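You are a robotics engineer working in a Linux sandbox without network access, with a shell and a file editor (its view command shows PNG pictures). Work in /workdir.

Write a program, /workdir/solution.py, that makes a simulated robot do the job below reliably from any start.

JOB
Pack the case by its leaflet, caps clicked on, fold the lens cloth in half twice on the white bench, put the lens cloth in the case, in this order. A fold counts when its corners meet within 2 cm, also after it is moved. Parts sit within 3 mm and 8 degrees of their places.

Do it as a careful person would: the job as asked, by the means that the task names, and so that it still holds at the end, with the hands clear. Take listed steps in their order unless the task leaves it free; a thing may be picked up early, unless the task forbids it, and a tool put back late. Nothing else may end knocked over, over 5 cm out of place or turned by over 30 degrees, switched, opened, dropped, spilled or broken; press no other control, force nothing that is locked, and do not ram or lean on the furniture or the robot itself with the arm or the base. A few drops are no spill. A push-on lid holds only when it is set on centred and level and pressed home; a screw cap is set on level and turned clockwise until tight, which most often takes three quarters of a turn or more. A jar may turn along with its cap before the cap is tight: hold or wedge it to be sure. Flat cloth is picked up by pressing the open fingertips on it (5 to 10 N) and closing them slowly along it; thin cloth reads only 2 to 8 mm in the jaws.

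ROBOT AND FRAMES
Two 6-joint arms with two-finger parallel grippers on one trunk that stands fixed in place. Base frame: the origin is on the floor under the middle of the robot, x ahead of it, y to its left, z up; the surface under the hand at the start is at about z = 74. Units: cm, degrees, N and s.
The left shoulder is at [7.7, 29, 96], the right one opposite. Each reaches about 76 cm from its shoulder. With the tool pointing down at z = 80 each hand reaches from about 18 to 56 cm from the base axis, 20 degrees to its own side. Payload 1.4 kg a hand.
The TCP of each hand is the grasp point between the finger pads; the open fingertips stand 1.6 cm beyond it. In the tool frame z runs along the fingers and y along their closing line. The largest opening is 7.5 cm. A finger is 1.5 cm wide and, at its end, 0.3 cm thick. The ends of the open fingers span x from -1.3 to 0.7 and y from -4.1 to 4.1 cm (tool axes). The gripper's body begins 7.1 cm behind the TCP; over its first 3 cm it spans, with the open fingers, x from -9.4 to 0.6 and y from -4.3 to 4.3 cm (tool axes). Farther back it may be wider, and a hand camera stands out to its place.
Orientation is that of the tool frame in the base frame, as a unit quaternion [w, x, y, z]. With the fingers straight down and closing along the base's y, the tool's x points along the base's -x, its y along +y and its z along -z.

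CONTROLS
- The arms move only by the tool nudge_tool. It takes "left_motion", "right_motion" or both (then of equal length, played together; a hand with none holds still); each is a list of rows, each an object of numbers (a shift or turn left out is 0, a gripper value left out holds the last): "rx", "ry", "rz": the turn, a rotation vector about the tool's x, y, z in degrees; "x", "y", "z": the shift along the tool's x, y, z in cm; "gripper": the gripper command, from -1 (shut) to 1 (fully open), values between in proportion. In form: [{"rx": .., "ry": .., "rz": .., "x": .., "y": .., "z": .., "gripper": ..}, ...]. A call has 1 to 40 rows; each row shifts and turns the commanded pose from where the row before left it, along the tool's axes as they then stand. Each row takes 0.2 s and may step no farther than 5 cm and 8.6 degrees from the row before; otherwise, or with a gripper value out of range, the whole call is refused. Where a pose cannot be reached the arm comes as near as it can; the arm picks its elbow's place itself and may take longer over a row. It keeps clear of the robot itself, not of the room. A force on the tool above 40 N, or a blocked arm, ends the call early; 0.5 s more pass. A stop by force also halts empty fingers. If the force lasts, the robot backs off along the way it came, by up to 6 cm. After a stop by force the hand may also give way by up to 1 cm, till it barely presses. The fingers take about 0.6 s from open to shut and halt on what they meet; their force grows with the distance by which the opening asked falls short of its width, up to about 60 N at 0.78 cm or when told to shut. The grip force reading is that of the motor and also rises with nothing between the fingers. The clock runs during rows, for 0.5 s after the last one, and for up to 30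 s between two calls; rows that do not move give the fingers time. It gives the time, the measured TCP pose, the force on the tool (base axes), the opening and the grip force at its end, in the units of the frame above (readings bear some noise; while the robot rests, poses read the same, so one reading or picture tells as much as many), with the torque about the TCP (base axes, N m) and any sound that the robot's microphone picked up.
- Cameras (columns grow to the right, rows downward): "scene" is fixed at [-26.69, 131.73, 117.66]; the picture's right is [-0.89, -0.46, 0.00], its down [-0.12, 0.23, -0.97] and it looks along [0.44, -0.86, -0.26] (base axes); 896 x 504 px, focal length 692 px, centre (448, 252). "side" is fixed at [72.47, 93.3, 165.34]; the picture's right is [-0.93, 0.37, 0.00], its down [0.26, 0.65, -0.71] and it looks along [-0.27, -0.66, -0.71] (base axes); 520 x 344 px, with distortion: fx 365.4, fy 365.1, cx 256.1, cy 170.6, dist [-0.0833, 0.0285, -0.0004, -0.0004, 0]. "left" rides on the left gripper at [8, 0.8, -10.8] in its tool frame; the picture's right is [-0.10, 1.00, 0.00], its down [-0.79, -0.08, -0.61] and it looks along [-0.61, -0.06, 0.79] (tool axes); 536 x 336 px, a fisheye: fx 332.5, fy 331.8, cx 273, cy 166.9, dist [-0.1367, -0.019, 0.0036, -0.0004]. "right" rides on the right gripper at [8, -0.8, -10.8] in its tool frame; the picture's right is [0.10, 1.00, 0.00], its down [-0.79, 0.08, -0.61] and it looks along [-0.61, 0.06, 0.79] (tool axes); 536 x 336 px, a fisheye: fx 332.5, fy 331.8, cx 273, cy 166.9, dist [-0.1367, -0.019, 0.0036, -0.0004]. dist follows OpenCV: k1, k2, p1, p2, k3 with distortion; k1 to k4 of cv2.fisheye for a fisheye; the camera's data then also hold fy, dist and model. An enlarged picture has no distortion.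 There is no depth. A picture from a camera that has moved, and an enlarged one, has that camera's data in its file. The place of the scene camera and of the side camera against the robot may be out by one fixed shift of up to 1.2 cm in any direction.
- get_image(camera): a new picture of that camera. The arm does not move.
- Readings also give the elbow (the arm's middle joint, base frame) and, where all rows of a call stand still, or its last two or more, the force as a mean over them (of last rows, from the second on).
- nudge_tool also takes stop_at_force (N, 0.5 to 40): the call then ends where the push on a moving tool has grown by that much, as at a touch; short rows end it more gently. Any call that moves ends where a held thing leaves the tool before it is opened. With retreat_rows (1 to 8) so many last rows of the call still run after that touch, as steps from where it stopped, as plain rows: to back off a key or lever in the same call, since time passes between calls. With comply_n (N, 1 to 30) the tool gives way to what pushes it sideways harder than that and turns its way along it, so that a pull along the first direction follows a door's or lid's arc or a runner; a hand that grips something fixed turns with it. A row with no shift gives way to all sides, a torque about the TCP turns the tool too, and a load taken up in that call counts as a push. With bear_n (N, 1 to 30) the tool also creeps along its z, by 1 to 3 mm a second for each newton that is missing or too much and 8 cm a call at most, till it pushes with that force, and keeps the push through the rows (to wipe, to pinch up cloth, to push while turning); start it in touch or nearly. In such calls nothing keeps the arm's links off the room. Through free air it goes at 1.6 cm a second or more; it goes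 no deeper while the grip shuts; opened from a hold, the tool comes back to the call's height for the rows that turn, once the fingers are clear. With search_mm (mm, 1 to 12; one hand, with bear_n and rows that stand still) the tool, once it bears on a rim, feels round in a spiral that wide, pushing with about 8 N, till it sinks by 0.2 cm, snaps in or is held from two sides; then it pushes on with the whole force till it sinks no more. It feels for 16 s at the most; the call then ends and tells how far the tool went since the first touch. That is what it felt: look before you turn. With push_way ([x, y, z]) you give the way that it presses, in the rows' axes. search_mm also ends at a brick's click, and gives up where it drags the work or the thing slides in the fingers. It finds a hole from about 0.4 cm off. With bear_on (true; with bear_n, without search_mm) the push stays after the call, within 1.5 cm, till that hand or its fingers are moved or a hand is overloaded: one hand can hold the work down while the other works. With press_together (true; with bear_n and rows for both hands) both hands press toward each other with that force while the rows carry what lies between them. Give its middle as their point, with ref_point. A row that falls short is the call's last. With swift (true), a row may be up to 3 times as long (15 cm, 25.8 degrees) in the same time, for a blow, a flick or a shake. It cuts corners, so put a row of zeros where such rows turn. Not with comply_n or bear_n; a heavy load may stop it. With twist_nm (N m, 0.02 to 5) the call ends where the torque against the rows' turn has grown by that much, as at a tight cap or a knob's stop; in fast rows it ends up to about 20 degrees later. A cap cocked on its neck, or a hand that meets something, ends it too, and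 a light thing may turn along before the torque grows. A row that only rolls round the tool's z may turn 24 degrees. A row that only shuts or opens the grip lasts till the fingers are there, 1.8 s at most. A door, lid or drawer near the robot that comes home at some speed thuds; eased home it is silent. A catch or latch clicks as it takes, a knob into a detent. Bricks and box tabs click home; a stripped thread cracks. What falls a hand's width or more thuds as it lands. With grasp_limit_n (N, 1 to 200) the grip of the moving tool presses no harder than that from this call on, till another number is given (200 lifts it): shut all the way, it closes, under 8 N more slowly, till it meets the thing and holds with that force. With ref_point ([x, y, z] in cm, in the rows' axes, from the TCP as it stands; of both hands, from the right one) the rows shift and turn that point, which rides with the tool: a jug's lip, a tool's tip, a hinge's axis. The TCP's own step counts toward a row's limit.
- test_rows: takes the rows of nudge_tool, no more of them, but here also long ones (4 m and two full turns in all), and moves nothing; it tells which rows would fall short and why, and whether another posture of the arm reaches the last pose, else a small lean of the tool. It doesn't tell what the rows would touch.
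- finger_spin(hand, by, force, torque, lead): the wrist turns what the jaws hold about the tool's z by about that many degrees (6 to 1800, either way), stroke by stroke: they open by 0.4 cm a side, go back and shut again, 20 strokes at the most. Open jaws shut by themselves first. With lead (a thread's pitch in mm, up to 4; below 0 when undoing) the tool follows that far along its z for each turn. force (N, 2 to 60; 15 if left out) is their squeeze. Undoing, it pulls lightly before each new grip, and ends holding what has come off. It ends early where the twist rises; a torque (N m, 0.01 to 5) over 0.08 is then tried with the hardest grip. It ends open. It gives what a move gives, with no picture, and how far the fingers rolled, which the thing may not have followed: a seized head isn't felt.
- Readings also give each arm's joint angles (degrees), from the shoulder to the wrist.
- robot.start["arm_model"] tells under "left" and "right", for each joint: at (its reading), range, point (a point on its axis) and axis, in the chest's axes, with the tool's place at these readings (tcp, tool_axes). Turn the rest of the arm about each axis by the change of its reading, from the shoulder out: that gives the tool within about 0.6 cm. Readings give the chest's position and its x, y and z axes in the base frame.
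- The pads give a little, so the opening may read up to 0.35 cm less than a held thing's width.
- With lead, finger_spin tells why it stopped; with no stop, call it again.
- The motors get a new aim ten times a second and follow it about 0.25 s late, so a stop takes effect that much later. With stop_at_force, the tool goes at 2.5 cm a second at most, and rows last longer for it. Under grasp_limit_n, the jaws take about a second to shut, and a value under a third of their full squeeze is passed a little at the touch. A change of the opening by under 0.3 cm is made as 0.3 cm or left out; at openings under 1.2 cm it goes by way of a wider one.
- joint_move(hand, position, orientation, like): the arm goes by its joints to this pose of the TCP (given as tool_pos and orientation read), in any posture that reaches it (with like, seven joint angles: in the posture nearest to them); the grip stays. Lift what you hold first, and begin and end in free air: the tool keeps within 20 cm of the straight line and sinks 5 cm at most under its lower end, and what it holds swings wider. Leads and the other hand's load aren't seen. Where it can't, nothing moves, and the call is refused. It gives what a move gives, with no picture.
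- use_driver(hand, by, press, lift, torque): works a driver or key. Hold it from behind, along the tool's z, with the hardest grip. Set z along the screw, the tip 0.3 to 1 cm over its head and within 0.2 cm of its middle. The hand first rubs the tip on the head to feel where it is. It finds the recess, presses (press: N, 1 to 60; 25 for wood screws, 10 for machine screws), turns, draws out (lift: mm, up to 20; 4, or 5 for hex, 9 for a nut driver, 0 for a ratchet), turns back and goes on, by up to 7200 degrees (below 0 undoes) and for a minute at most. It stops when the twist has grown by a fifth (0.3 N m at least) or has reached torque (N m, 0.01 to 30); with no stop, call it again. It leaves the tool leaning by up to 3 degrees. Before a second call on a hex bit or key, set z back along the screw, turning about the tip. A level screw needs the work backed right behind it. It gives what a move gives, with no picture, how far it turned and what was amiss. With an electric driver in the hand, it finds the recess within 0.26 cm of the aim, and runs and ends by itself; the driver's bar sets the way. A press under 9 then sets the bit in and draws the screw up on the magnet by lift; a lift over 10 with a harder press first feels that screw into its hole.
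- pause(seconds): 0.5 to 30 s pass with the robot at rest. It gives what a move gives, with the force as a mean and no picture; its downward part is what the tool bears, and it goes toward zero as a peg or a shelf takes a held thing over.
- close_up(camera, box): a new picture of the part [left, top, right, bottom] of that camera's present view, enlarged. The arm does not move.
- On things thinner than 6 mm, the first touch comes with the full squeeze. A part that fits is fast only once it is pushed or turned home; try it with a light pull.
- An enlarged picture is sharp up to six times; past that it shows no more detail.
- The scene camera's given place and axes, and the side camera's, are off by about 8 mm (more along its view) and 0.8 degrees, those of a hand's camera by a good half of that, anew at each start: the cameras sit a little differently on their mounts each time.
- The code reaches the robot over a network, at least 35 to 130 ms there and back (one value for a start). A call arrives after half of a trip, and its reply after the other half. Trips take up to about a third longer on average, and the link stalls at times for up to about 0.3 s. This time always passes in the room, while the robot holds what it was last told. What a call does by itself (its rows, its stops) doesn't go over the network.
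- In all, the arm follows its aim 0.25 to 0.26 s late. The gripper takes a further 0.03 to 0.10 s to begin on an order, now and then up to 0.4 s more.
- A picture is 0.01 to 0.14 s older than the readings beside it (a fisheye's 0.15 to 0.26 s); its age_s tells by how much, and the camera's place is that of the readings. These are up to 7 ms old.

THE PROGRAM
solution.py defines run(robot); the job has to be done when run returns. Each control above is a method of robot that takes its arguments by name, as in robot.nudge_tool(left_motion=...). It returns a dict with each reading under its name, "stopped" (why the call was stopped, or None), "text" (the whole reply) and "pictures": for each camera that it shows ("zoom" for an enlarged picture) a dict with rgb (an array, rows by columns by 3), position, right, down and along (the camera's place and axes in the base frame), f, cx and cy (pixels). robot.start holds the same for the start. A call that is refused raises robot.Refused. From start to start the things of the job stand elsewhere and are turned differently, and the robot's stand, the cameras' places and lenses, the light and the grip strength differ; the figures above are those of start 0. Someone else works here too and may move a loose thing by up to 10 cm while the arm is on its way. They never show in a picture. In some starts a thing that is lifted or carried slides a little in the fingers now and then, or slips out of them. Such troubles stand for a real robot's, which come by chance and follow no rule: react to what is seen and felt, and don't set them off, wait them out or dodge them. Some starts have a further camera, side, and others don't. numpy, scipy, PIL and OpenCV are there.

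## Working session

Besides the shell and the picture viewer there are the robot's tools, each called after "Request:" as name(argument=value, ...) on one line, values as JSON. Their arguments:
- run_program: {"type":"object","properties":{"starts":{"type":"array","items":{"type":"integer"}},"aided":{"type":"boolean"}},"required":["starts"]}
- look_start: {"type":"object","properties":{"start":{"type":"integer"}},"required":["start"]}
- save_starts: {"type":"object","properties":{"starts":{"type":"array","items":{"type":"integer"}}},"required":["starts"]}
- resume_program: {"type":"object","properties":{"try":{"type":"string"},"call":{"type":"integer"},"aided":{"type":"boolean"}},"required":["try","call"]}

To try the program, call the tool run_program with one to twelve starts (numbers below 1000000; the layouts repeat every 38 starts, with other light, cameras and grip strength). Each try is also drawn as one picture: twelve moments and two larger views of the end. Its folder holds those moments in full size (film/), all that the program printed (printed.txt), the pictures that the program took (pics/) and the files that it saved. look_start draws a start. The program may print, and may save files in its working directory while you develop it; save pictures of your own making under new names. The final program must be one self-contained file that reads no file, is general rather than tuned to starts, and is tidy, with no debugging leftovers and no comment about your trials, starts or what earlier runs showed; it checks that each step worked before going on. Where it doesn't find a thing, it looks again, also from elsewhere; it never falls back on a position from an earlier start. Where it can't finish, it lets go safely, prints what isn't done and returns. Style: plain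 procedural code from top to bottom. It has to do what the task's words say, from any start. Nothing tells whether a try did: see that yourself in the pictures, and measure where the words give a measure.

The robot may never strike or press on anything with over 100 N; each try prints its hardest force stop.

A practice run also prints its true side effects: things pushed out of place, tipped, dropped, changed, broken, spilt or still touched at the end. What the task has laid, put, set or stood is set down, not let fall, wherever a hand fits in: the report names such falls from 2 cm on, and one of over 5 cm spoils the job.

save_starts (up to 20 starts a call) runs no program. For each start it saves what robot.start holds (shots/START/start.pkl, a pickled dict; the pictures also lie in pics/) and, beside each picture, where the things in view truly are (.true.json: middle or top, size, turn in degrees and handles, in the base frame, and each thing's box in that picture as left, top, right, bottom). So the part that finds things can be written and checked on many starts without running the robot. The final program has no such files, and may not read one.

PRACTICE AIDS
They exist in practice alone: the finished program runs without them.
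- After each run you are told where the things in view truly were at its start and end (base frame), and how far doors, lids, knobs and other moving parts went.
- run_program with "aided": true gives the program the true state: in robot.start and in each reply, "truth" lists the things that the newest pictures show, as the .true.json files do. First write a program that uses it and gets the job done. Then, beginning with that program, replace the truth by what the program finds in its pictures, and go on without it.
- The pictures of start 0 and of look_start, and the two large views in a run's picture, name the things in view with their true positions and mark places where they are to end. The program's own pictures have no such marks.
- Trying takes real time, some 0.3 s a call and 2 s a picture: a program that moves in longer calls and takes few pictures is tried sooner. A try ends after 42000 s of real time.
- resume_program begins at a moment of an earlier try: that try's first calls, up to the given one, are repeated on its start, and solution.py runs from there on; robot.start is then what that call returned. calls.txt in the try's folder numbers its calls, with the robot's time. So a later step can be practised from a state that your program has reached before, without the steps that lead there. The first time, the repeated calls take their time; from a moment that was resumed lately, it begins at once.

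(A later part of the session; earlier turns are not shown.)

```bash
cd /workdir/dev; ls; wc -l p*.py | tail -20; cat p8.py
```

```text
an1.py
an2.py
an3.py
b.sh
b2.py
bak1
bak2
bay.py
bc.py
bc2.py
bk.py
bk2.py
c0.py
cal.pkl
cl.py
cn.py
cr.py
cx.py
dbg.py
dp.py
dup.py
e.py
e1.py
e2.py
e3.py
e4.py
e5.py
ed.py
ex.py
f1.pkl
f1.py
f1s.py
f2.py
f3.py
f4.py
fa.py
fb.py
feas.py
feas2.py
fin.py
final_v1.py
final_v2.py
final_v3.py
fl.py
fl2.py
fs.py
g1.py
g2.py
gp.py
hg.py
hh.py
hi.py
k1.py
la.py
last.py
last.sh
lay.py
laymont.py
lb.py
lf.py
lg.py
lib0.py
log.txt
lv.py
ly.py
ly2.py
ly3.py
mc.py
mc2.py
mk.sh
mm.py
mock.py
mont.py
mv.py
mv2.py
nip.py
off.py
old1
p1.py
p2.py
p3.py
p3_v13.py
p4.py
p5.py
p6.py
p7.py
p7_v4.py
p7_v5.py
p7_v6.py
p8.py
p8_old.py
p8_sfold.py
p8_v10.py
p8_v11.py
p8_v12.py
p8_v13.py
p8_v14.py
p8_v15.py
p8_v16.py
p8_v17.py
p8_v18.py
p8_v19.py
p8_v2.py
p8_v20.py
p8_v21.py
p8_v22.py
p8_v23.py
p8_v24.py
p8_v25.py
p8_v26.py
p8_v3.py
p8_v4.py
p8_v5.py
p8_v6.py
p8_v7.py
p8_v8.py
p8_v9.py
p9.py
pa.py
pf.py
pg.py
ph.py
pk.py
pk0.pkl
pk1.pkl
pk2.py
pl.py
pn.py
pr.py
ps.py
pv.py
pv2.py
pw.py
pz.py
queue.txt
r1.py
r2.py
rc.py
rg.py
rim.py
rr.py
rt.py
rx.py
sa.py
sb.py
sc.py
sc2.py
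sd.py
se.py
sf.py
sg.py
sh.py
sh2.py
sh3.py
sight.pkl
sight2.pkl
sk.py
sl.py
sp.py
sq
stg.py
stops.py
su.py
summ.py
sv.py
sw.py
sw2.py
t1.py
t10.py
t11.py
t12.py
t13.py
t14.py
t15.py
t16.py
t17.py
t18.py
t19.py
t2.py
t20.py
t21.py
t22.py
t23.py
t24.py
t25.py
t26.py
t27.py
t28.py
t29.py
t3.py
t30.py
t31.py
t32.py
t33.py
t34.py
t35.py
t36.py
t4.py
t40.py
t41.py
t42.py
t5.py
t50.py
t51.py
t52.py
t53.py
t6.py
t60.py
t61.py
t62.py
t63.py
t64.py
t7.py
t70.py
t71.py
t72.py
t73.py
t74.py
t75.py
t76.py
t8.py
t80.py
t81.py
t82.py
t83.py
t9.py
t90.py
t91.py
t92.py
tl.py
tr.py
tv.py
un.py
un2.py
v.py
v1.py
v2.py
v3.py
va2.py
var.py
vis0.py
vv.py
vw.py
wt.py
x1.py
x10.py
x11.py
x12.py
x13.py
x14.py
x15.py
x16.py
x17.py
x18.py
x19.py
x2.py
x20.py
x21.py
x22.py
x23.py
x24.py
x25.py
x26.py
x27.py
x28.py
x29.py
x3.py
x30.py
x31.py
x32.py
x4.py
x40.py
x41.py
x5.py
x50.py
x51.py
x52.py
x6.py
x60.py
x7.py
x8.py
x9.py
y0.py
y1.py
y2.py
y3.py
y4.py
z1.py
z2.py
z3.py
z4.py
z5.py
z6.py
z7.py
z8.py
z9.py
za.py
zb.py
zc.py
zd.py
ze.py
zf.py
zm.py
zs
zv.py
zz.py
   441 p8_v6.py
   438 p8_v7.py
   465 p8_v8.py
   512 p8_v9.py
    66 p9.py
    17 pa.py
    13 pf.py
    16 pg.py
    13 ph.py
    10 pk.py
    12 pk2.py
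    10 pl.py
     6 pn.py
    22 pr.py
    13 ps.py
    17 pv.py
    14 pv2.py
    17 pw.py
    16 pz.py
 16323 total
# ---------------------------------------------------------------- handling the cloth

TIP = shift(.7, 0, 1.6)     # the corner of the fingertips that meets the bench
LEANS = np.array([(turn, pitch, roll) for turn in range(-36, 37, 12) for pitch in (-15, -5, 5, 15, 25, 35, 40, 45)
                  for roll in range(-45, 61, 15)], float)
UPRIGHT = LEANS[(LEANS[:, 2] == 0) & (LEANS[:, 1] > 0)]
# First fold: how far from the cloth's side and past its middle each hand pinches, and its roll in laying down.
INSET, PAST, ROLL = {'left': .65, 'right': 1.2}, {'left': .38, 'right': -.1}, {'left': 15, 'right': 45}
SKEW = -2                   # degrees by which these pinches are turned, against the shear between the halves
GIRTH = np.array([8, 8, 8, 8, 6, 5, 4.5, 4.5, 4.5, 4.5])    # radii of an arm, from the shoulder to the hand
LOOSE, SQUARE, STRICT = (25, 50, 45), (16, 50, 45), (10, 30, 12)       # leeways of a lean
EMPTY = .03                 # shut fingers that read less than this hold nothing
SNUG = .36                  # the opening that holds a doubled hem without crushing it
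NO_WAY = 50                 # the cost of what cannot be done
# Ways of the fingertips: distance to the side on which the cloth comes to lie, and height.
HOVER = np.array([(0, 0), (0, 7)])
LAY = np.array([(20, 14.5), (19, 12.2), (14, 10.3), (9, 7), (5, 3.5), (0, 1.2)])
SWING = .8                  # degrees by which the line of the hands turns for each cm of laying down
PULLS = (13, 17, 21)        # how far the strip may be drawn in as its near end is lifted
DRIFT = 1.5                 # how far its far end tends to stray to the left meanwhile
HEM = np.array([2.7, -.1])  # how far a scooped corner comes to lie beyond the fingertips, ahead and to the left
EDGE = {'left': 2.9, 'right': 1.1}      # how far from the strip's sides the hands scoop


def leaning(points, yaw, leans):
    """Tool poses with the fingertips at the points, for each lean (turn, pitch and roll) from the yaw."""
    turn, pitch, roll = np.reshape(leans, (-1, 3)).T
    R = Rotation.from_euler('ZXY', np.c_[yaw + turn, roll, 180 - pitch], degrees=True).as_matrix()
    poses = np.tile(np.eye(4), np.shape(points)[:-1] + (len(R), 1, 1))
    poses[..., :3, :3], poses[..., :3, 3] = R, np.asarray(points)[..., None, :] - R @ TIP[:3, 3]
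    return poses


def axes_of(line):
    """The directions ahead and to the left, for a line that runs from right to left."""
    return direction(line + np.array([-90, 0]))


def way_points(places, line, way):
    """The points of a way that ends at each of the places, coming from the left of the line."""
    xy = np.reshape(places, (-1, 1, 2)) + way[:, :1] * direction(line + 90)
    return np.dstack([xy, np.broadcast_to(BENCH + way[:, 1], xy.shape[:2])])


def lean_costs(hand, points, yaw, leans, liked=(0, 15, 0), fence=(0, np.inf), leeway=LOOSE):
    """What each lean costs at each point; much if out of reach, in the way of things, or beyond the fence.

    The fence keeps the hands apart. It is given by its bearing and its distance from the fingertips.
    """
    hull = few_hand_points(5) - TIP[:3, 3]
    cloud = hull[hull[:, 2] < -3] @ leaning(np.zeros(3), yaw, leans)[:, :3, :3].transpose(0, 2, 1)
    room = joint_room(hand, leaning(points, yaw, leans))
    free = (room > -8) & ((cloud[..., :2] @ direction(fence[0])).max(1) < fence[1])
    index = np.nonzero(free)
    cloud = points[index[:-1]][:, None] + cloud[index[-1]]
    free[index] = (on_map(W['floor'], cloud) < cloud[..., 2] - 1).all(1)
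    return (3 * np.exp(-np.maximum(room, -8) / 3) + NO_WAY * (room < 0) + 9 * NO_WAY * ~free
            + (((leans - liked) / leeway) ** 2).sum(1))


def line_ends(middles, line, span):
    """Place, yaw and fence of each hand on a line: far apart both face along it, close together they face each other."""
    left, right = (middles + s * span / 2 * direction(line) for s in (1, -1))
    if span > 20:
        return {'right': (right, line, (line, 7.5)), 'left': (left, line, (line + 180, span - 9))}
    return {'right': (right, line, (line, 3.5)), 'left': (left, line + 180, (line + 180, 2.4))}


def skeleton(hand, poses):
    """Middles of balls, with the radii in GIRTH, that fill the arm at each of the poses."""
    q = np.radians(joints_for(hand, poses))
    out = np.c_[direction(-SIDE[hand] * np.degrees(q[:, 0])), np.zeros(len(q))]
    angles = np.c_[q[:, 1], q[:, 1] + q[:, 2] - np.pi / 2, q[:, 1] + q[:, 2]][:, [0, 0, 0, 1, 2, 2, 2, 2], None]
    links = np.array([8.8, 8.8, 8.8, 6, 6.1, 6.1, 6.1, 6.1])[:, None] * (np.sin(angles) * out[:, None] + np.cos(angles) * [0, 0, 1])
    arm = [6, 30 * SIDE[hand], 96] + 2 * out[:, None] + np.cumsum(links, 1)
    return np.hstack([arm, placed_points(poses, np.array([(-4.4, 0, -16.6), (-4.4, 0, -11)]))])


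def lean_pair(point, line, span, liked, leeway=LOOSE):
    """The cost and the poses of the best leans for both hands around a point, with the arms clear of each other."""
    costs, poses, balls = [], [], []
    for hand, (place, yaw, fence) in line_ends(point[:2], line, span).items():
        cost = lean_costs(hand, np.r_[place, point[2]][None], yaw, LEANS, liked[hand], fence, leeway)[0]
        good = cost.argsort()[:60]
        costs.append(cost[good])
        poses.append(leaning(np.r_[place, point[2]], yaw, LEANS[good]))
        balls.append(skeleton(hand, poses[-1]))
    gaps = (norm(balls[0][:, None, :, None] - balls[1][:, None]) - GIRTH[:, None] - GIRTH).min((2, 3))
    cost = costs[0][:, None] + costs[1] + np.exp(np.minimum(4 - gaps, 6))
    i, j = np.unravel_index(cost.argmin(), cost.shape)
    note(('gap', gaps[i, j]))
    return cost[i, j], {'right': poses[0][i], 'left': poses[1][j]}


def both_cost(middles, line, span, way):
    """For each middle the cost of having both hands upright on the line, at the heights of the way."""
    return sum(lean_costs(hand, way_points(places, line, way), yaw, UPRIGHT, fence=fence, leeway=SQUARE).mean(1).min(-1)
               for hand, (places, yaw, fence) in line_ends(middles, line, span).items())


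def lay_cost(end, line, span):
    """The cost of drawing the hanging cloth down till the fingertips are around the end."""
    liked, way = {hand: (0, 20, ROLL[hand]) for hand in SIDE}, LAY[[0, 3, -1]]
    return np.mean([lean_pair(point, line + SWING * aside, span, liked, LOOSE if aside else STRICT)[0]
                    for point, aside in zip(way_points(end, line, way)[0], way[:, 0])])


def flip_costs(middles, line, width, length, pull):
    """For each middle of a strip, the cost of laying its near end on its far end."""
    ahead, span = direction(line - 90), width - sum(EDGE.values())
    starts = middles - (length / 2 - 3) * ahead
    room = (middles - pull * ahead)[:, 0] - abs(ahead[1]) * width / 2 - W['front']
    return (both_cost(starts - ahead, line, span, HOVER) + both_cost(starts - (pull - 8) * ahead, line, span, np.array([(0, 13)]))
            + both_cost(starts + (length - 1 - pull) * ahead, line, span, HOVER) + room / 15 + NO_WAY * (room < 2) + (pull - 13) / 2)


def free_places(line, width, length, step=2.0):
    """Middles at which such a rectangle lies on the bench, clear of all things."""
    middles = grid_points(np.arange(W['front'] + 6, 62, step), np.arange(-40, 40, step))[:, :2]
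    ground = spots((middles[:, None], line, width, length), *grid_points(*[np.linspace(-1, 1, 15)] * 2).T[:2])
    return middles[((on_map(W['floor'], ground) == BENCH) & (ground[..., 0] > W['front'])).all(1)]


def cheapest(options, what):
    """The rest of the option whose first entry, its cost, is the lowest."""
    best = min(options, key=lambda option: option[0], default=[np.inf])
    note(('cost', what, round(best[0], 1)))
    if best[0] > NO_WAY / 3:
        raise Trouble('there is no way to ' + what)
    return best[1:]


def fingertips(hand):
    return (tool_now(hand) @ TIP)[:3, 3]


def gather(hands, widths, steps=np.zeros(3)):
    """Closes the fingers through the widths while each hand's command is shifted by the steps.

    A fold that slips between the fingers stops the robot; then the rest is sent anew.
    """
    steps = np.broadcast_to(steps, (len(widths), 3))
    angles = {hand: np.array([joints_for(hand, shift(*step) @ W['command'][hand]) for step in steps]) for hand in hands}
    rows = np.arange(len(widths))
    for _ in range(4):
        if send({hand: q[rows] for hand, q in angles.items()}, widths[rows]):
            break
        done = abs(widths - max(map(opening, hands))).argmin()
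        rows = np.r_[done, done:len(widths)]


def bear_down(hand, force):
    for _ in range(3):
        height = fingertips(hand)[2]
        if press(hand, TIP, force) and height - fingertips(hand)[2] < .6:
            break


def land(hand, down, width, force):
    """Presses the open fingertips on the cloth at the pose."""
    glide(hand, shift(z=.8) @ down, 1.5, width)
    settle(hand, shift(z=.8) @ down, within=(.15, .15, .4, .7, .7, 3))
    glide(hand, shift(z=-.2) @ down, .4)
    bear_down(hand, force)


def pucker(hands, width, sweep=(0, 0)):
    """Nearly closes the fingers along the cloth on which they press, then eases the press, or cloth would jam under them.

    With a sweep the hands move that way meanwhile, so that the finger on that side stays where it is.
    """
    W['squeeze'].update(dict.fromkeys(hands, 200))
    widths = np.arange(width, 1.25, -.35 if any(sweep) else -.2)
    gather(hands, widths, np.c_[np.outer((width - widths) / 2 + 1.3, sweep), (widths - width) / 20])
    for hand in hands:
        press(hand, TIP, 1.5)


def pinch(hands, width):
    """Pinches up the cloth on which the fingers press; gives the hands that have not got it."""
    pucker(hands, width)
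    gather(hands, np.zeros(2))
    for hand in hands:
        press(hand, TIP, 0)
    return [hand for hand in hands if opening(hand) < EMPTY]


def scoop(downs, inward, width, tilt):
    """Gathers all layers at an edge of the cloth: one finger sweeps in over the bench while the other stays on the cloth.

    The hands lean onto the sweeping finger by the tilt.
    """
    for hand, down in downs.items():
        tip = (down @ TIP)[:3, 3]
        land(hand, pose(rot(tilt * np.r_[inward[1], -inward[0], 0]), tip) @ shift(*-tip) @ down, width, 6)
    note('landed2')
    pucker(downs, width, inward)
    widths = np.array([1.02, .69, SNUG, SNUG])
    if not follow({hand: [shift(*k * inward, -.1) @ tool_now(hand) for k in (.3, .55, .75, .75)] for hand in downs}, widths):
        gather(downs, widths[2:])
    for hand in downs:
        press(hand, TIP, 0)
        if opening(hand) > .65:         # a layer is caught under a fingertip
            note(('aim', 'jam', hand, opening(hand)))
            glide(hand, shift(z=.5) @ tool_now(hand), .2, opening(hand) + .35)
            gather([hand], np.full(3, SNUG))
            note(('aim', 'jam', hand, opening(hand)))


def glide_all(ends):
    follow(paths_to({hand: tool_now(hand) for hand in ends}, ends, 1))


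def lift(hands, height):
    glide_all({hand: shift(z=height) @ tool_now(hand) for hand in hands})


def unpinch(hands, width, height=6):
    """Opens the fingers and lifts them off."""
    widths = np.minimum(np.arange(1.3, width + 1, .6), width)
    follow({hand: [tool_now(hand)] * len(widths) for hand in hands}, widths)
    lift(hands, height)


def slide(piece, goal, goal_line):
    """Draws the cloth over the bench under both fingertips, till its middle lies at the goal."""
    middle, line, width, length = piece
    steps = np.linspace(0, 1, 3 + int(max(norm(goal - middle), abs(goal_line - line) / 3) / 1.5))
    frames = np.array([pose(rot([0, 0, line - 90 + k * (goal_line - line)]), [*(middle + k * (goal - middle)), BENCH])
                       for k in steps])
    options = []
    for x, y, _ in grid_points(np.array([-1, 0, 1]) * (length / 2 - 5), np.array([-1, 0, 1]) * (width / 2 - 5.5)):
        way = apply(frames[-1], [x, y, 0]) - apply(frames[0], [x, y, 0])
        lead = unit(way) @ (apply(frames[0], [x, y, 0]) - frames[0][:3, 3])
        for hand in SIDE:
            for yaw in range(-180, 180, 30):
                for pitch in (5, 20, 35):
                    poses = frames @ tool([x, y, 0], yaw, pitch) @ inv(TIP)
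                    room, cloud = joint_room(hand, poses).min(), placed_points(poses, few_hand_points(6))
                    if room > 2 and (on_map(W['floor'], cloud) < cloud[..., 2] + 1).all():
                        options.append((-norm(way) - lead + pitch / 10 + 20 / room, hand, poses))
    hand, poses = cheapest(options, 'slide the cloth into reach')
< truncated lines 570-636 >
... * ahead, 5 * ahead, -out)
    moves = [found - corner for found, corner in zip(seen, corners) if found is not None]
    note(('aim', hand, *seen, edge))
    if edge is None and not moves:
        raise Trouble('the cloth is not where it was')
    if len(moves) == 2 and abs((moves[0] - moves[1]) @ ahead) > 2:      # one of them does not lie flat
        moves = [min(moves, key=lambda move: abs(move @ ahead))]
    moved = np.mean(moves or [np.zeros(2)], 0)
    outward = (moved @ out if edge is None else -edge) - INSET[hand]
    return shift(*side - place + (moved @ ahead + PAST[hand]) * ahead + outward * out) @ down


def move_line(point, line, span, liked, leeway=LOOSE, width=None):
    """Brings the fingertips of both hands together onto a line around a point; with a width they open on the way."""
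    for _ in range(3):
        left, right = fingertips('left'), fingertips('right')
        start, start_line, ways = (left + right) / 2, bearing(left - right), {hand: [tool_now(hand)] for hand in SIDE}
        for k in np.linspace(0, 1, 2 + int(max(norm(point - start) / 6, abs(line - start_line) / 15)))[1:]:
            poses = lean_pair(start + k * (point - start), start_line + k * (line - start_line), span, liked, leeway)[1]
            for hand, way in paths_to({hand: way[-1] for hand, way in ways.items()}, poses, .4 if width else 1.5, 4).items():
                ways[hand] += way
        widths = width and np.minimum(opening('left') + .7 * np.arange(2, len(ways['left']) + 1), width)
        done = follow({hand: way[1:] for hand, way in ways.items()}, widths)
        if min(map(opening, SIDE)) < EMPTY:
            raise Trouble('the cloth slipped from the fingers')
        if done:
            return poses
    raise Trouble('the hands met something')


def plan_strip(piece):
    """Where the fingertips end the first fold, and on what line, so that both hands reach the strip for the second."""
    middle, line, width, length = piece
    span, options = width - sum(INSET.values()), []
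    for margin in (1.7, .8):
        W['floor'] = floor_map(margin)
        for goal_line in range(-20, 31, 10):
            middles, left = free_places(goal_line, width + 2 * margin, length / 2 + 3, 1.5), direction(goal_line + 90)
            ends = middles - (length / 4 - 2.3) * left
            cost = np.min([np.mean([flip_costs(middles + astray * left, goal_line + 90, length / 2, width, pull)
                                    for astray in (0, 1.5 * margin)], 0) for pull in PULLS], 0) + norm(middles - middle) / 100
            for i in (cost + both_cost(ends, goal_line, span, LAY[-1:]) / 10).argsort()[:12]:
                options.append(((cost[i] + lay_cost(ends[i], goal_line, span)) / 5 + abs(goal_line) / 500, ends[i], goal_line))
        if any(option[0] < 3 for option in options):
            break
    return cheapest(options, 'lay down the folded cloth')


def fold_first(piece):
    """Lifts the cloth by both ends of its midline, so that the halves hang together, and draws it down as a strip."""
    middle, line, width, length = piece
    goal, goal_line = plan_strip(piece)
    W['floor'] = floor_map(.8)
    leans, downs = {}, {}
    park('left')
    for hand, (place, yaw, fence) in line_ends(middle, line, width - sum(INSET.values())).items():
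        leans[hand] = upright_lean(hand, place, yaw, fence)
        downs[hand] = aim_between(hand, leaning(np.r_[place, BENCH], yaw + SKEW, leans[hand])[0], piece)
    note(('fold', goal, goal_line, *leans.values()))
    empty = list(downs)
    for gape in (4.2, 4.6, 5.2):
        for hand in empty:
            land(hand, downs[hand], gape, 8)
        pinch(empty, gape)
        lift(empty, 1.5)
        empty = [hand for hand in SIDE if opening(hand) < EMPTY]
        if not empty:
            break
        note(('aim', 'again', empty))
        lift(empty, 2)
    else:
        raise Trouble('the hands did not get the cloth')
    note('pinched')
    left, right = fingertips('left'), fingertips('right')
    span, rolled = norm(left - right) - .3, {hand: (0, leans[hand][1], ROLL[hand]) for hand in SIDE}
    lift(SIDE, 2)
    move_line((left + right) / 2 + [0, 0, 15.5], bearing(left - right), span, leans)
    for k, point in enumerate(way_points(goal, goal_line, LAY)[0]):
        move_line(point, goal_line + SWING * LAY[k, 0], span, *((leans,) if k < 1 else (rolled,) if k < 4 else (rolled, STRICT)))
    unpinch(SIDE, 3.5)
    note('rel')
    park_both()
    return goal + (length / 4 - 2.3) * direction(goal_line + 90), goal_line + 90, length / 2, width


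def scoop_end(piece):
    """Scoops up both layers of the strip's near end. Gives the leans, and how far from the side the left hand holds."""
    _, line, width, _ = piece
    axes = axes_of(line)
    ends = line_ends(spots(piece, -1, 0) + [.85, (EDGE['right'] - EDGE['left']) / 2] @ axes, line, width - sum(EDGE.values()))
    leans, corners, empty = {hand: upright_lean(hand, *end) for hand, end in ends.items()}, {}, list(ends)
    note(('aim', 'leans', *leans.values()))
    park('left')
    for _ in range(4):
        downs = {}
        for hand in empty:
            corner, down = spots(piece, -1, SIDE[hand]), leaning(np.r_[ends[hand][0], BENCH], ends[hand][1], leans[hand])[0]
            seen = see_corner(view_from_above(hand, down, [corner]), corner, line + 90 - 45 * SIDE[hand])
            note(('aim', hand, corner, seen))
            corners[hand] = corner if seen is None else seen
            downs[hand] = shift(*corners[hand] - corner) @ down
        scoop(downs, axes[0], 5.9, 4)
        note('shut2')
        inset, holds = (corners['left'] - fingertips('left')[:2]) @ axes[1], {hand: tool_now(hand) for hand in SIDE}
        glide_all({hand: shift(*.7 * axes[0], 4) @ T for hand, T in holds.items()})
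        left_behind = {hand: cloth_share(look(hand), fingertips(hand) - [*1.2 * axes[0], 3.1], .6) for hand in SIDE}
        note(('aim', 'behind', *np.round(list(left_behind.values()), 2)))
        note('lifted2')
        empty = [hand for hand in SIDE if left_behind[hand] > .15]
        if not empty:
            return leans, inset
        glide_all({hand: shift(*-axes[0] * (hand in empty), .5) @ T for hand, T in holds.items()})
        unpinch(empty, 3)
    raise Trouble('the hands do not get both layers of the cloth')


def brush(hand, end, way):
    """Brushes the top layer of the cloth along the way, with fingertips that come down slantwise to the end pose."""
    for _ in range(2):
        glide(hand, shift(*-way, 3) @ end, 1.5, 1.2)
        settle(hand, shift(*-way, 1.3) @ end, within=(.3, .3, .25, 2, 2, 3))
        glide(hand, end, .4)
        glide(hand, shift(z=3) @ end, 1)


def smooth_hem(laid, axes):
    """Lets go of the rolled hem and unrolls it: the front finger opens over it while the other holds the cloth.

    At the loose corners the top layer is then brushed up to the next.
    """
    unpinch(laid, 2, 1.5)
    follow({hand: [shift(z=z) @ tool_now(hand) for z in (.7, 1.4, 2.3, 3.5)] for hand in laid}, 3.5)
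    note('free2')
    skim, places = rot(-4 * np.r_[axes[1], 0]), {}
    for hand, T in laid.items():
        place = places[hand] = np.r_[(T @ TIP)[:2, 3] - 3 * axes[0], BENCH]
        down = pose(skim @ tool(place, *heading(T))[:3, :3], place) @ inv(TIP)
        glide(hand, shift(z=5) @ down, 1.5, 1.2)
        land(hand, down, 1.2, 4)
    note('borne2')
    end = tool(np.r_[places['left'][:2] + .5 * axes[0], fingertips('left')[2]], *heading(laid['left'])) @ inv(TIP)
    widths = np.arange(1.6, 7.3, .4)
    gather(laid, widths, np.outer((widths - 1.2) / 2 + 1, skim[:, :2] @ axes[0]))
    lift(laid, 7)
    note('stroked2')
    brush('left', end, 5 * axes[0])
    lift(['left'], 4)


def see_far_end(far, line, width, pivot):
    """The loose corner at the far end of the half-lifted strip and that end's line; the strip swings about the pivot."""
    across = (width + 1.5) * direction(line)        # the bulge of the crease makes the strip look wider
    left, right = see_corner(look('left'), far, line - 45), see_corner(look('right'), far - across, line - 135, height=1.2)
    note(('aim', 'far', far, line, left, right, None if right is None else right + across))
    if left is not None and right is not None:
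        return left, line + np.clip(bearing(left - right) - line, -5, 5)
    seen = left if left is not None else far if right is None else right + across
    return seen, line + bearing(seen - pivot) - bearing(far - pivot)


def fold_second(piece):
    """Lays the strip's near end on its far end, coming straight along it so that the fold is square, and strokes it flat."""
    middle, line, width, length = piece
    pull = cheapest([(flip_costs(middle[None], line, width, length, pull)[0] / 5, pull) for pull in PULLS], 'fold the strip')[0]
    leans, inset = scoop_end(piece)
    start, across = (fingertips('left') + fingertips('right'))[:2] / 2, (fingertips('left') - fingertips('right'))[:2]
    span = norm(across) - .2
    for along, z in (6.1 - pull, 13), (9.1 - pull, 10.5):
        move_line(np.r_[start + along * direction(line - 90), BENCH + z], bearing(across), span, leans)
    note('way2')
    far, pivot = spots(piece, 1, 1) + [[-pull, DRIFT], [-pull - 20, DRIFT]] @ axes_of(line)
    for along, z in (-7, 7), (-5, 5), (-2.5, 2.7), (0, 1.8), (0, .8):
        end = far + ([along, -inset - span / 2] - HEM) @ axes_of(line)
        poses = move_line(np.r_[end, BENCH + z], line, span, leans, STRICT)
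        if z > 1:
            far, line = see_far_end(far, line, width, pivot)
    for hand, T in poses.items():
        settle(hand, T @ TIP, TIP, (.15, .15, .3, 4, 4, 8), 4)
    note(('aim', 'far', far, line, round(inset, 1)))
    note('laid2')
    smooth_hem(poses, axes_of(line))
    note('rel2')
    park('right')
    W['active'] = 'left'
    return far - [length / 4, width / 2] @ axes_of(line), line, width, length / 2


# ---------------------------------------------------------------- bringing the folded cloth into the case

NIP = 1.8       # how far from the closed corner the fingertips pinch
GAPE = 4.8      # how wide they open for it
TRAIL = 10.0    # how far behind the fingertips lies the point about which the dragged cloth turns
LANE = -21.0    # the x, in the case's frame, along which it passes the case


def drag_way(place, course, reach):
    """Points of the fingertips and courses that draw the cloth along the front of the case and slantwise into the bay.

    The cloth's middle is reach behind the fingertips.
    """
    case = W['scene']['case']
    slant = direction(45)
    pivot = apply(inv(case), np.r_[place - TRAIL * direction(course), BENCH])[:2]
    stations = [(LANE, min(pivot[1] - 8, CASE_HALF[1] + 12)), BAY_MIDDLE + LANE * slant / slant[0],
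                BAY_MIDDLE - (TRAIL - reach + .8) * slant]
    stations = stations[2 if pivot[1] - pivot[0] < BAY_MIDDLE[1] + 4 else 1 if pivot[1] < CASE_HALF[1] + 14 else 0:]
    pivots, courses = [pivot], [course - bearing(case[:, 0])]
    for station in stations:
        turn = (bearing(station - pivots[-1]) - courses[-1] + 180) % 360 - 180
        swing, run = 1 + int(abs(turn) / 9), 1 + int(norm(station - pivots[-1]) / 2)
        pivots += [pivots[-1]] * swing + list(np.linspace(pivots[-1], station, run + 1)[1:])
        courses += list(courses[-1] + turn * np.minimum(np.arange(1, swing + run + 1) / swing, 1))
    xy = np.array(pivots) + TRAIL * direction(np.array(courses))
    outside = (abs(xy) - CASE_HALF).max(1)
    heights = np.interp(outside, [4, 8], [CASE_RIM + 1.5, 1.6])
    return apply(case, np.c_[xy, heights]), np.array(courses) + bearing(case[:, 0])


def plan_drag(points, courses):
    """The hand, its pose for the pinch and its poses along as much of the way as is best done with one hold."""
    holds = []
    for hand in SIDE:
        for flip in (0, 180):
            along = np.array([lean_costs(hand, p[None], c + flip, LEANS, (0, 20, 0))[0] for p, c in zip(points, courses)])
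            take = np.array([lean_costs(hand, way_points(p[:2], 0, HOVER), c + flip, UPRIGHT, (0, 20, 0))[0].mean(0)
                             for p, c in zip(points, courses)]) + (UPRIGHT[:, 0] / 12) ** 2 + 9 * (points[:, 2:] > BENCH + 2)
            holds.append((hand, flip, along, take))
    rest = np.zeros(len(points))
    for i in range(len(points) - 2, -1, -1):
        options = [(2 + take[i].min() + np.maximum.accumulate(along[i:].min(1))[1:] + rest[i + 1:], hand, flip, along, take)
                   for hand, flip, along, take in holds]
        cost, hand, flip, along, take = min(options, key=lambda option: option[0].min())
        rest[i] = cost.min()
    cheapest([(rest[0] - 4,)], 'bring the cloth to the case')
    poses = [leaning(p, c + flip, LEANS[k])[0] for p, c, k in zip(points[:cost.argmin() + 2], courses, along.argmin(1))]
    return hand, leaning(np.r_[points[0, :2], BENCH], courses[0] + flip, UPRIGHT[take[0].argmin()])[0], poses


def drag(hand, down, poses):
    """Pinches the cloth at the pose down and draws it through the poses, as far as it stays in the fingers."""
    land(hand, down, GAPE, 5)
    if pinch([hand], GAPE):
        return
    note('nipped')
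    way = sum((path_to(A, B, 1.5, 5) for A, B in zip([tool_now(hand)] + poses, poses)), [])
    for i in range(0, len(way), 12):
        if not follow({hand: way[i:i + 12]}) or opening(hand) < EMPTY:
            return
        note('dragged')
    glide(hand, shift(z=BENCH + 1.2 - fingertips(hand)[2]) @ tool_now(hand), .6)


def stow(piece, course):
    """Draws the folded cloth by its closed corner, which points along the course, till it is seen in the bay."""
    for _ in range(7):
        middle, line, width, length = piece
        reach = np.hypot(width, length) / 2 - NIP
        place = middle + reach * direction(course)
        points, courses = drag_way(place, course, reach)
        hand, down, poses = plan_drag(points, courses)
        note(('drag', hand, place, course, heading(down), len(poses), len(points)))
        use(hand)
        travel(hand, shift(z=7) @ down, 6)
        corner = place + NIP * direction(course)
        seen = see_corner(look(hand), corner, course, 4, .7)
        drag(hand, down if seen is None else shift(*seen - corner) @ down, poses[1:])
        course = courses[norm(points[:, :2] - fingertips(hand)[:2]).argmin()]
        piece = fingertips(hand)[:2] - reach * direction(course), course + 45, width, length
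        unpinch([hand], 4.5)
        note('left')
        piece = rectangle(see_cloth(hand, piece), course + 45)
        course = piece[1] - 45
        note(('aim', 'bay', apply(inv(W['scene']['case']), [*piece[0], BENCH])[:2] - BAY_MIDDLE, piece[1:]))
        if max(piece[2:]) > 1.5 * max(width, length):
            raise Trouble('the cloth has come unfolded')
        if (abs(apply(inv(W['scene']['case']), [*piece[0], BENCH])[:2] - BAY_MIDDLE) < 3).all():
            return
    raise Trouble('the cloth does not get into the bay')
```

```bash
cd /workdir/dev; cat b.sh; cat z4.py; cat z9.py; cat v.py; cat fin.py; cat p9.py
```

```text
#!/bin/bash
cd /workdir/dev; ./mk.sh p1.py p2.py p3.py p4.py p5.py p6.py p7.py p8.py p9.py dbg.py cx.py rx.py y0.py y4.py z1.py "$@"

def pack_case(): pass
def verdict(): pass
def stow(*a): pass
_run4=run
def run(robot):
    globals().update(VAR.get(START,{}))
    if START in VAR: print(VAR[START])
    try: _run4(robot)
    except Exception: log(traceback.format_exc());print('CRASH',traceback.format_exc()[-200:])
    dump()
VAR={}
def tipstate(tag,way,stays):
    r=tc();c=np.zeros((4,3)) if r is None else np.c_[(r[:,:2]-FR['o'])@np.c_[FR['u'],[-FR['u'][1],FR['u'][0]]],r[:,2]-74]
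    log('  ',tag,*['| %.2f %.1f %.1f'%(fingertips(h)@way+opening(h)/2-stays[h],np.degrees(tool_now(h)[2,1]*np.sign(tool_now(h)[:3,1]@way)),opening(h)) for h in SIDE],c[:,0].round(1),c[1:3,2].round(1))

FR['pics']=()
_note2=note
def note(tag):
    _note2(tag)
    if tag in ZOOM and not MOCK:
        v=look('left');z=close_look(v,fingertips('left')*[1,1,0]+[0,0,75 if tag in('free2','rel2') else fingertips('left')[2]+.5],5);save(tag,cv2.resize((z['image']*z['white']).clip(0,255).astype(np.uint8)[...,::-1],(240,240),interpolation=cv2.INTER_AREA))
ZOOM=('lifted2','laid2','free2','rel2')
def starts(k,n=12): return [2204+38*(k+i//3)+(11,4,30)[i%3] for i in range(n)]

SF,ST=6,4
_scoop,_land=scoop,land
def scoop(downs,inward,width,tilt): return _scoop(downs,inward,width,ST)
def land(hand,down,width,force): return _land(hand,down,width,SF if force==6 else force)
VV=[{'SF':10},{'ST':2},{'EDGE':{'left':3.7,'right':1.1}},{'SF':3.5}]
VAR={5016+38*j+k:v for j,v in enumerate(VV) for k in (7,22,31)}
"""builds the final solution.py"""
import re,py_compile
t=''.join(open(f'/workdir/dev/p{i}.py').read().strip('\n')+'\n\n\n' for i in range(1,10)).rstrip('\n')+'\n'
t=''.join(l for l in t.splitlines(True) if not re.search(r'\bnote\(',l))
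open('/workdir/solution.py','w').write(t);py_compile.compile('/workdir/solution.py',doraise=True)
print(t.count('\n'),'lines; longest',max(map(len,t.split('\n'))))


# ---------------------------------------------------------------- the job

def let_cloth_go():
    """Lowers what the hands hold of the cloth, lets go and gets the hands out of the way."""
    holding = [hand for hand in SIDE if opening(hand) < 1.2]
    if holding:
        follow(paths_to({hand: tool_now(hand) for hand in holding},
                        {hand: shift(z=on_map(W['floor'], fingertips(hand)) + 1.5 - fingertips(hand)[2]) @ tool_now(hand)
                         for hand in holding}, 1))
        unpinch(holding, 4)
    back_off()
    park_both()


def fold_cloth():
    """Folds the cloth twice, looking at its outline before and after each step. Gives the packet's rectangle."""
    piece = rectangle(W['cloth']) if len(W['cloth']) else (apply(W['scene']['case'], [-8, 35, 0])[:2], 90, 40, 40)
    piece, slides = rectangle(see_cloth('left', piece)), 0
    side = (piece[2] + piece[3]) / 2
    for _ in range(10):
        try:
            if min(piece[2:]) > .75 * side:
                slides += 1
                if slides > 4 or not bring_near(piece, .8 * slides):
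                    note(('stage', 'FLAT', piece))
                    piece = fold_first(piece)
            elif piece[3] > .75 * side:
                note(('stage', 'STRIP', piece))
                piece = fold_second(piece)
            elif piece[2] < .75 * side:
                note(('stage', 'PACKET', piece))
                return piece
        except Trouble:
            note(('trouble',))
            let_cloth_go()
        piece = rectangle(see_cloth('left', piece), piece[1])
    raise Trouble('the cloth does not get folded')


def run(robot):
    W.update({'robot': robot, 'reply': robot.start, 'heard': '', 'active': None, 'command': {}, 'open view': {},
              'scene': {}, 'lost': {}, 'missed': [], 'clicked': set(), 'adrift': set(),
              'whites': {hand: [] for hand in SIDE}})
    for key, value in (('offset', np.zeros(6)), ('drift', np.zeros(3)), ('mount', np.eye(4)), ('sag', np.zeros(6)),
                       ('squeeze', 200)):
        W[key] = dict.fromkeys(SIDE, value)
    to_do = ['packing the case', 'folding the cloth', 'putting the cloth in the case']
    try:
        views = survey()
        W['front'], W['cloth'] = find_front(views), cloth_outline(views)[0]
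        pack_case()
        to_do.pop(0)
        note(('stage', 'PACKED', None))
        W['floor'] = floor_map(1.5)
        packet = fold_cloth()
        to_do.pop(0)
        stow(packet, packet[1] + 135)
        to_do.pop(0)
        park(W['active'])
    except Trouble as trouble:
        note(('trouble',))
        print('Not done: %s, as %s.' % (', '.join(to_do) or 'parking the hand', trouble))
        with contextlib.suppress(Trouble):
            let_cloth_go() if 'floor' in W else back_off()
```

```bash
cd /workdir/dev; sed -n 205,285p p8.py; cat f1.py; cat sh.py; cat stg.py
```

```text
            glide(hand, shift(z=.5) @ tool_now(hand), .2, opening(hand) + .35)
            gather([hand], np.full(3, SNUG))
            note(('aim', 'jam', hand, opening(hand)))


def glide_all(ends):
    follow(paths_to({hand: tool_now(hand) for hand in ends}, ends, 1))


def lift(hands, height):
    glide_all({hand: shift(z=height) @ tool_now(hand) for hand in hands})


def unpinch(hands, width, height=6):
    """Opens the fingers and lifts them off."""
    widths = np.minimum(np.arange(1.3, width + 1, .6), width)
    follow({hand: [tool_now(hand)] * len(widths) for hand in hands}, widths)
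    lift(hands, height)


def slide(piece, goal, goal_line):
    """Draws the cloth over the bench under both fingertips, till its middle lies at the goal."""
    middle, line, width, length = piece
    steps = np.linspace(0, 1, 3 + int(max(norm(goal - middle), abs(goal_line - line) / 3) / 1.5))
    frames = np.array([pose(rot([0, 0, line - 90 + k * (goal_line - line)]), [*(middle + k * (goal - middle)), BENCH])
                       for k in steps])
    options = []
    for x, y, _ in grid_points(np.array([-1, 0, 1]) * (length / 2 - 5), np.array([-1, 0, 1]) * (width / 2 - 5.5)):
        way = apply(frames[-1], [x, y, 0]) - apply(frames[0], [x, y, 0])
        lead = unit(way) @ (apply(frames[0], [x, y, 0]) - frames[0][:3, 3])
        for hand in SIDE:
            for yaw in range(-180, 180, 30):
                for pitch in (5, 20, 35):
                    poses = frames @ tool([x, y, 0], yaw, pitch) @ inv(TIP)
                    room, cloud = joint_room(hand, poses).min(), placed_points(poses, few_hand_points(6))
                    if room > 2 and (on_map(W['floor'], cloud) < cloud[..., 2] + 1).all():
                        options.append((-norm(way) - lead + pitch / 10 + 20 / room, hand, poses))
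    hand, poses = cheapest(options, 'slide the cloth into reach')
    use(hand)
    travel(hand, shift(z=2) @ poses[0], 6)
    settle(hand, shift(z=.6) @ poses[0], within=(.5, .5, .4, .6, .6, 5))
    follow({hand: [poses[0]] * 8 + list(poses)}, bear_n=3)
    lag = (poses[-1] @ TIP)[:2, 3] - fingertips(hand)[:2]       # the soft wrist stays behind by about as much each time
    follow({hand: path_to(tool_now(hand), shift(*unit(lag) * min(norm(lag), 2)) @ poses[-1], least=8)}, bear_n=3)
    note(('aim', 'slide', hand, piece, goal, goal_line, (poses[0] @ TIP)[:2, 3] - middle, lag, (poses[-1] @ TIP)[:2, 3] - fingertips(hand)[:2]))
    glide(hand, shift(z=4) @ tool_now(hand), 1.5)


def flat_costs(middles, line, width, length):
    """For each middle of the flat cloth, the cost of folding it there; it must not hang over the bench's edge."""
    room = middles[..., 0] - abs(direction(line)) @ [width, length] / 2 - W['front']
    return both_cost(middles, line, width - sum(INSET.values()), HOVER) + np.exp(-room / 1.2) / 2


def bring_near(piece, effort):
    """Slides the flat cloth to where both hands reach the ends of its midline, if that is worth the effort."""
    middle, line, width, length = piece
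    options = [(flat_costs(*piece)[0] - effort, middle, line)]
    for goal_line in range(70, 111, 10):
        middles = free_places(goal_line, width - 1, length - 1, 1.5)
        gap = middles[:, 1] - abs(direction(goal_line)) @ [length, width] / 2 - W['scene']['case'][1, 3] - CASE_HALF[1]
        cost = flat_costs(middles, goal_line, width, length) + norm(middles - middle) / 40 + np.exp(-gap / 1.5)
        options += [(c + abs(goal_line - line) / 100, m, goal_line) for c, m in zip(cost, middles)]
    goal, goal_line = cheapest(options, 'reach the cloth with both hands')
    note(('aim', 'near', piece, goal, goal_line, W['front']))
    if goal is not middle:
        slide(piece, goal, goal_line)
    return goal is not middle


# ---------------------------------------------------------------- folding

def pose_to_see(hand, down, places):
    """The pose nearest to a hover over down at which the hand's camera shows most of the ground around the places."""
    view, wrist = W['open view'][hand], shift(-4.4, 0, -24)
    around = np.vstack([grid_points([x - 1.6, x + 1.6], [y - 1.6, y + 1.6]) for x, y in places])
    options = []
    for tilt, height, _ in grid_points(np.arange(0, 36, 5), np.arange(7, 20)):
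        T = shift(z=height) @ down @ wrist @ twist([0, 0, 0, 0, tilt, 0]) @ inv(wrist)
        cloud = apply(T, hand_points(4))
        if (T @ TIP)[2, 3] > BENCH + 5.5 and (cloud[:, 2] > on_map(W['floor'], cloud) + 1.5).all():
exec(open('/workdir/dev/tv.py').read().split("if __name__")[0])
import glob,re
sys.path.insert(0,'/workdir/dev');import stg
O=[]
for r in sys.argv[1:]:
  for d in sorted(glob.glob('/workdir/runs/%s_*'%r)):
    run=d.split('/')[-1]
    try: VS,C=load(run);t=open(d+'/log.txt').read();R=stg.rows(d+'/log.txt');U,V,*_=R['strip'][0]
    except Exception: continue
    t=t[:t.index('STAGE STRIP')];t=t[t.rindex('STAGE FLAT'):];n0=int(re.search(r'call (\d+)',t)[1])
    K=[(i,k) for i,k in enumerate(C) if k and i>=n0]
    c=None
    for k in C[:n0+3]:
        if k and 'corners' in k: c=k['corners']
    shut=next(j for j,(i,k) in enumerate(K) if k['left_width']<1 and k['right_width']<1)
    lnd=max(j for j,(i,k) in enumerate(K[:shut]) if k['left_width']>4.1 and k['right_width']>4.1)
    line=float(re.search(r'\]\), ([\d.]+)',t)[1]);a,l=axes_of(line)
    cs=c[:,:2];ta=unit(cs[2]+cs[3]-cs[0]-cs[1])
    o=dict(run=run,L=int(d[-4:])%38,s=U[1]-U[2],sf=U[0]-U[3],gl=V[0]-V[3],gr=V[1]-V[2],x=cs[:,0].mean(),y=cs[:,1].mean(),line=line,again='again' in t,goal=float(re.search(r'^fold \[.*?\] (\S+)',t,re.M)[1]))
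    for h,idx in (('left',[0,3]),('right',[1,2])):
        m=re.search(r'aim %s (?:\[(.*?)\]|None) (?:\[(.*?)\]|None) (\S+)'%h,t);H=h[0]
        S=[np.array((m[i] or 'nan nan').split(),float) for i in (1,2)];ms=np.mean(S,0);mt=cs[idx].mean(0)
        o['vis'+H]=(ms-mt)@a;o['len'+H]=norm(S[0]-S[1])-norm(cs[idx[0]]-cs[idx[1]])
        for tag,j in (('l',lnd),('s',shut)):
            W['reply']=K[j][1];T=tool_now(h);p=fingertips(h);y=T[:3,1]*np.sign(T[:2,1]@a)
            o['a'+tag+H]=(p[:2]-ms)@a;o['t'+tag+H]=(p[:2]-mt)@a;o['i'+tag+H]=-(p[:2]-ms)@l*SIDE[h];o['z'+tag+H]=p[2]-74
            o['yaw'+tag+H]=bearing(y)-bearing(ta);o['tilt'+tag+H]=np.degrees(y[2]);o['p'+H]=np.degrees(np.arccos(-T[2,2]));o['w'+H]=opening(h)
    O.append(o)
pickle.dump(O,open('/workdir/dev/f1.pkl','wb'))
for o in sorted(O,key=lambda o:o['gl']):
    print(o['run'][:3],'L%02d'%o['L'],'A'*o['again'],'s',stg.f(o['s']),'g',stg.f(o['gl'],o['gr']),'x%.0f'%o['x'],*['| vis %s a %s i %s y%+.0f t%+.0f p%.0f w%.2f'%(stg.f(o['vis'+H],o['len'+H]),stg.f(o['al'+H],o['as'+H]),stg.f(o['is'+H]),o['yawl'+H],o['tiltl'+H],o['p'+H],o['w'+H]) for H in 'lr'])
import stg,glob,sys,collections,numpy as np,re
L=collections.defaultdict(list)
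for r in range(int(sys.argv[1]),int(sys.argv[2])+1):
    for d in sorted(glob.glob('/workdir/runs/%s_*'%r)):
        try: R=stg.rows(d+'/log.txt')
        except Exception: continue
        if 'shut2' in R and 'landed2' in R:
            u,v,z,m,a,b,*o=R['shut2'][0];U,V,Z,_,_,_,tp=R['landed2'][0]
            mode=('J' if z[1]<1 else 'm' if z[1]<1.6 else 'U')+('j' if z[2]<.45 else 'm' if z[2]<1.45 else 'u')+('!' if a>.65 else '')+('p' if u[0]-u[3]-U[0]+U[3]<-.35 else '')
            res=R['rel2'][0][3] if 'rel2' in R else 0
            L[round(U[1]-U[2],1)].append('%s%s'%(mode,'(%.1f)'%res if r>=124 else ''))
for k in sorted(L): print(k,len(L[k]),' '.join(sorted(L[k])))
"""per-stage corner mismatches: python3 stg.py run [run..]"""
import sys,glob,re,numpy as np
def rows(f):
    out={}
    for l in open(f):
        m=re.match(r'(\w+)\s+u \[(.*?)\] v \[(.*?)\] z \[(.*?)\] max (\S+) w (\S+) (\S+)(?: \[(.*?)\])?',l)
        if m: out.setdefault(m[1],[]).append([np.array(m[i].split(),float) for i in (2,3,4)]+[float(m[5]),float(m[6]),float(m[7]),np.array((m[8] or '0 0 0').split(),float)])
    return out
def f(*a): return ' '.join(('%+.1f'%x).replace('0.','.') if abs(x)<.95 else '%+.1f'%x for x in a)
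if __name__=='__main__':
  for r in sys.argv[1:]:
    for d in sorted(glob.glob('/workdir/runs/%s_*'%r)):
        try: R=rows(d+'/log.txt')
        except Exception: continue
        s=d.split('/')[-1].replace('_start',':')
        for t in ('strip','shut2','way2'):
            if t in R: u,v,z,*o=R[t][-1 if t=='shut2' else 0];s+=' |%s %s'%(t[:2],f(u[0]-u[3],v[0]-v[3]))+(' n %s'%f(v[1]-v[2]) if t=='strip' else ' z %.1f %.1f w %.2f %.2f'%(z[1],z[2],o[1],o[2]) if t=='shut2' else '')
        for t in ('rel2','end2'):
            if t in R:
                u,v,z,m,*o=R[t][0];s+=' |%s 03 %s 12 %s P %s z %.1f %.1f = %.1f'%(t[:3],f(u[0]-u[3],v[0]-v[3]),f(u[1]-u[2],v[1]-v[2]),f((u[1]+u[2]-u[0]-u[3])/2,(v[1]+v[2]-v[0]-v[3])/2),z[1],z[2],m) if t=='rel2' else ' > %.1f'%m
        print(s)
```

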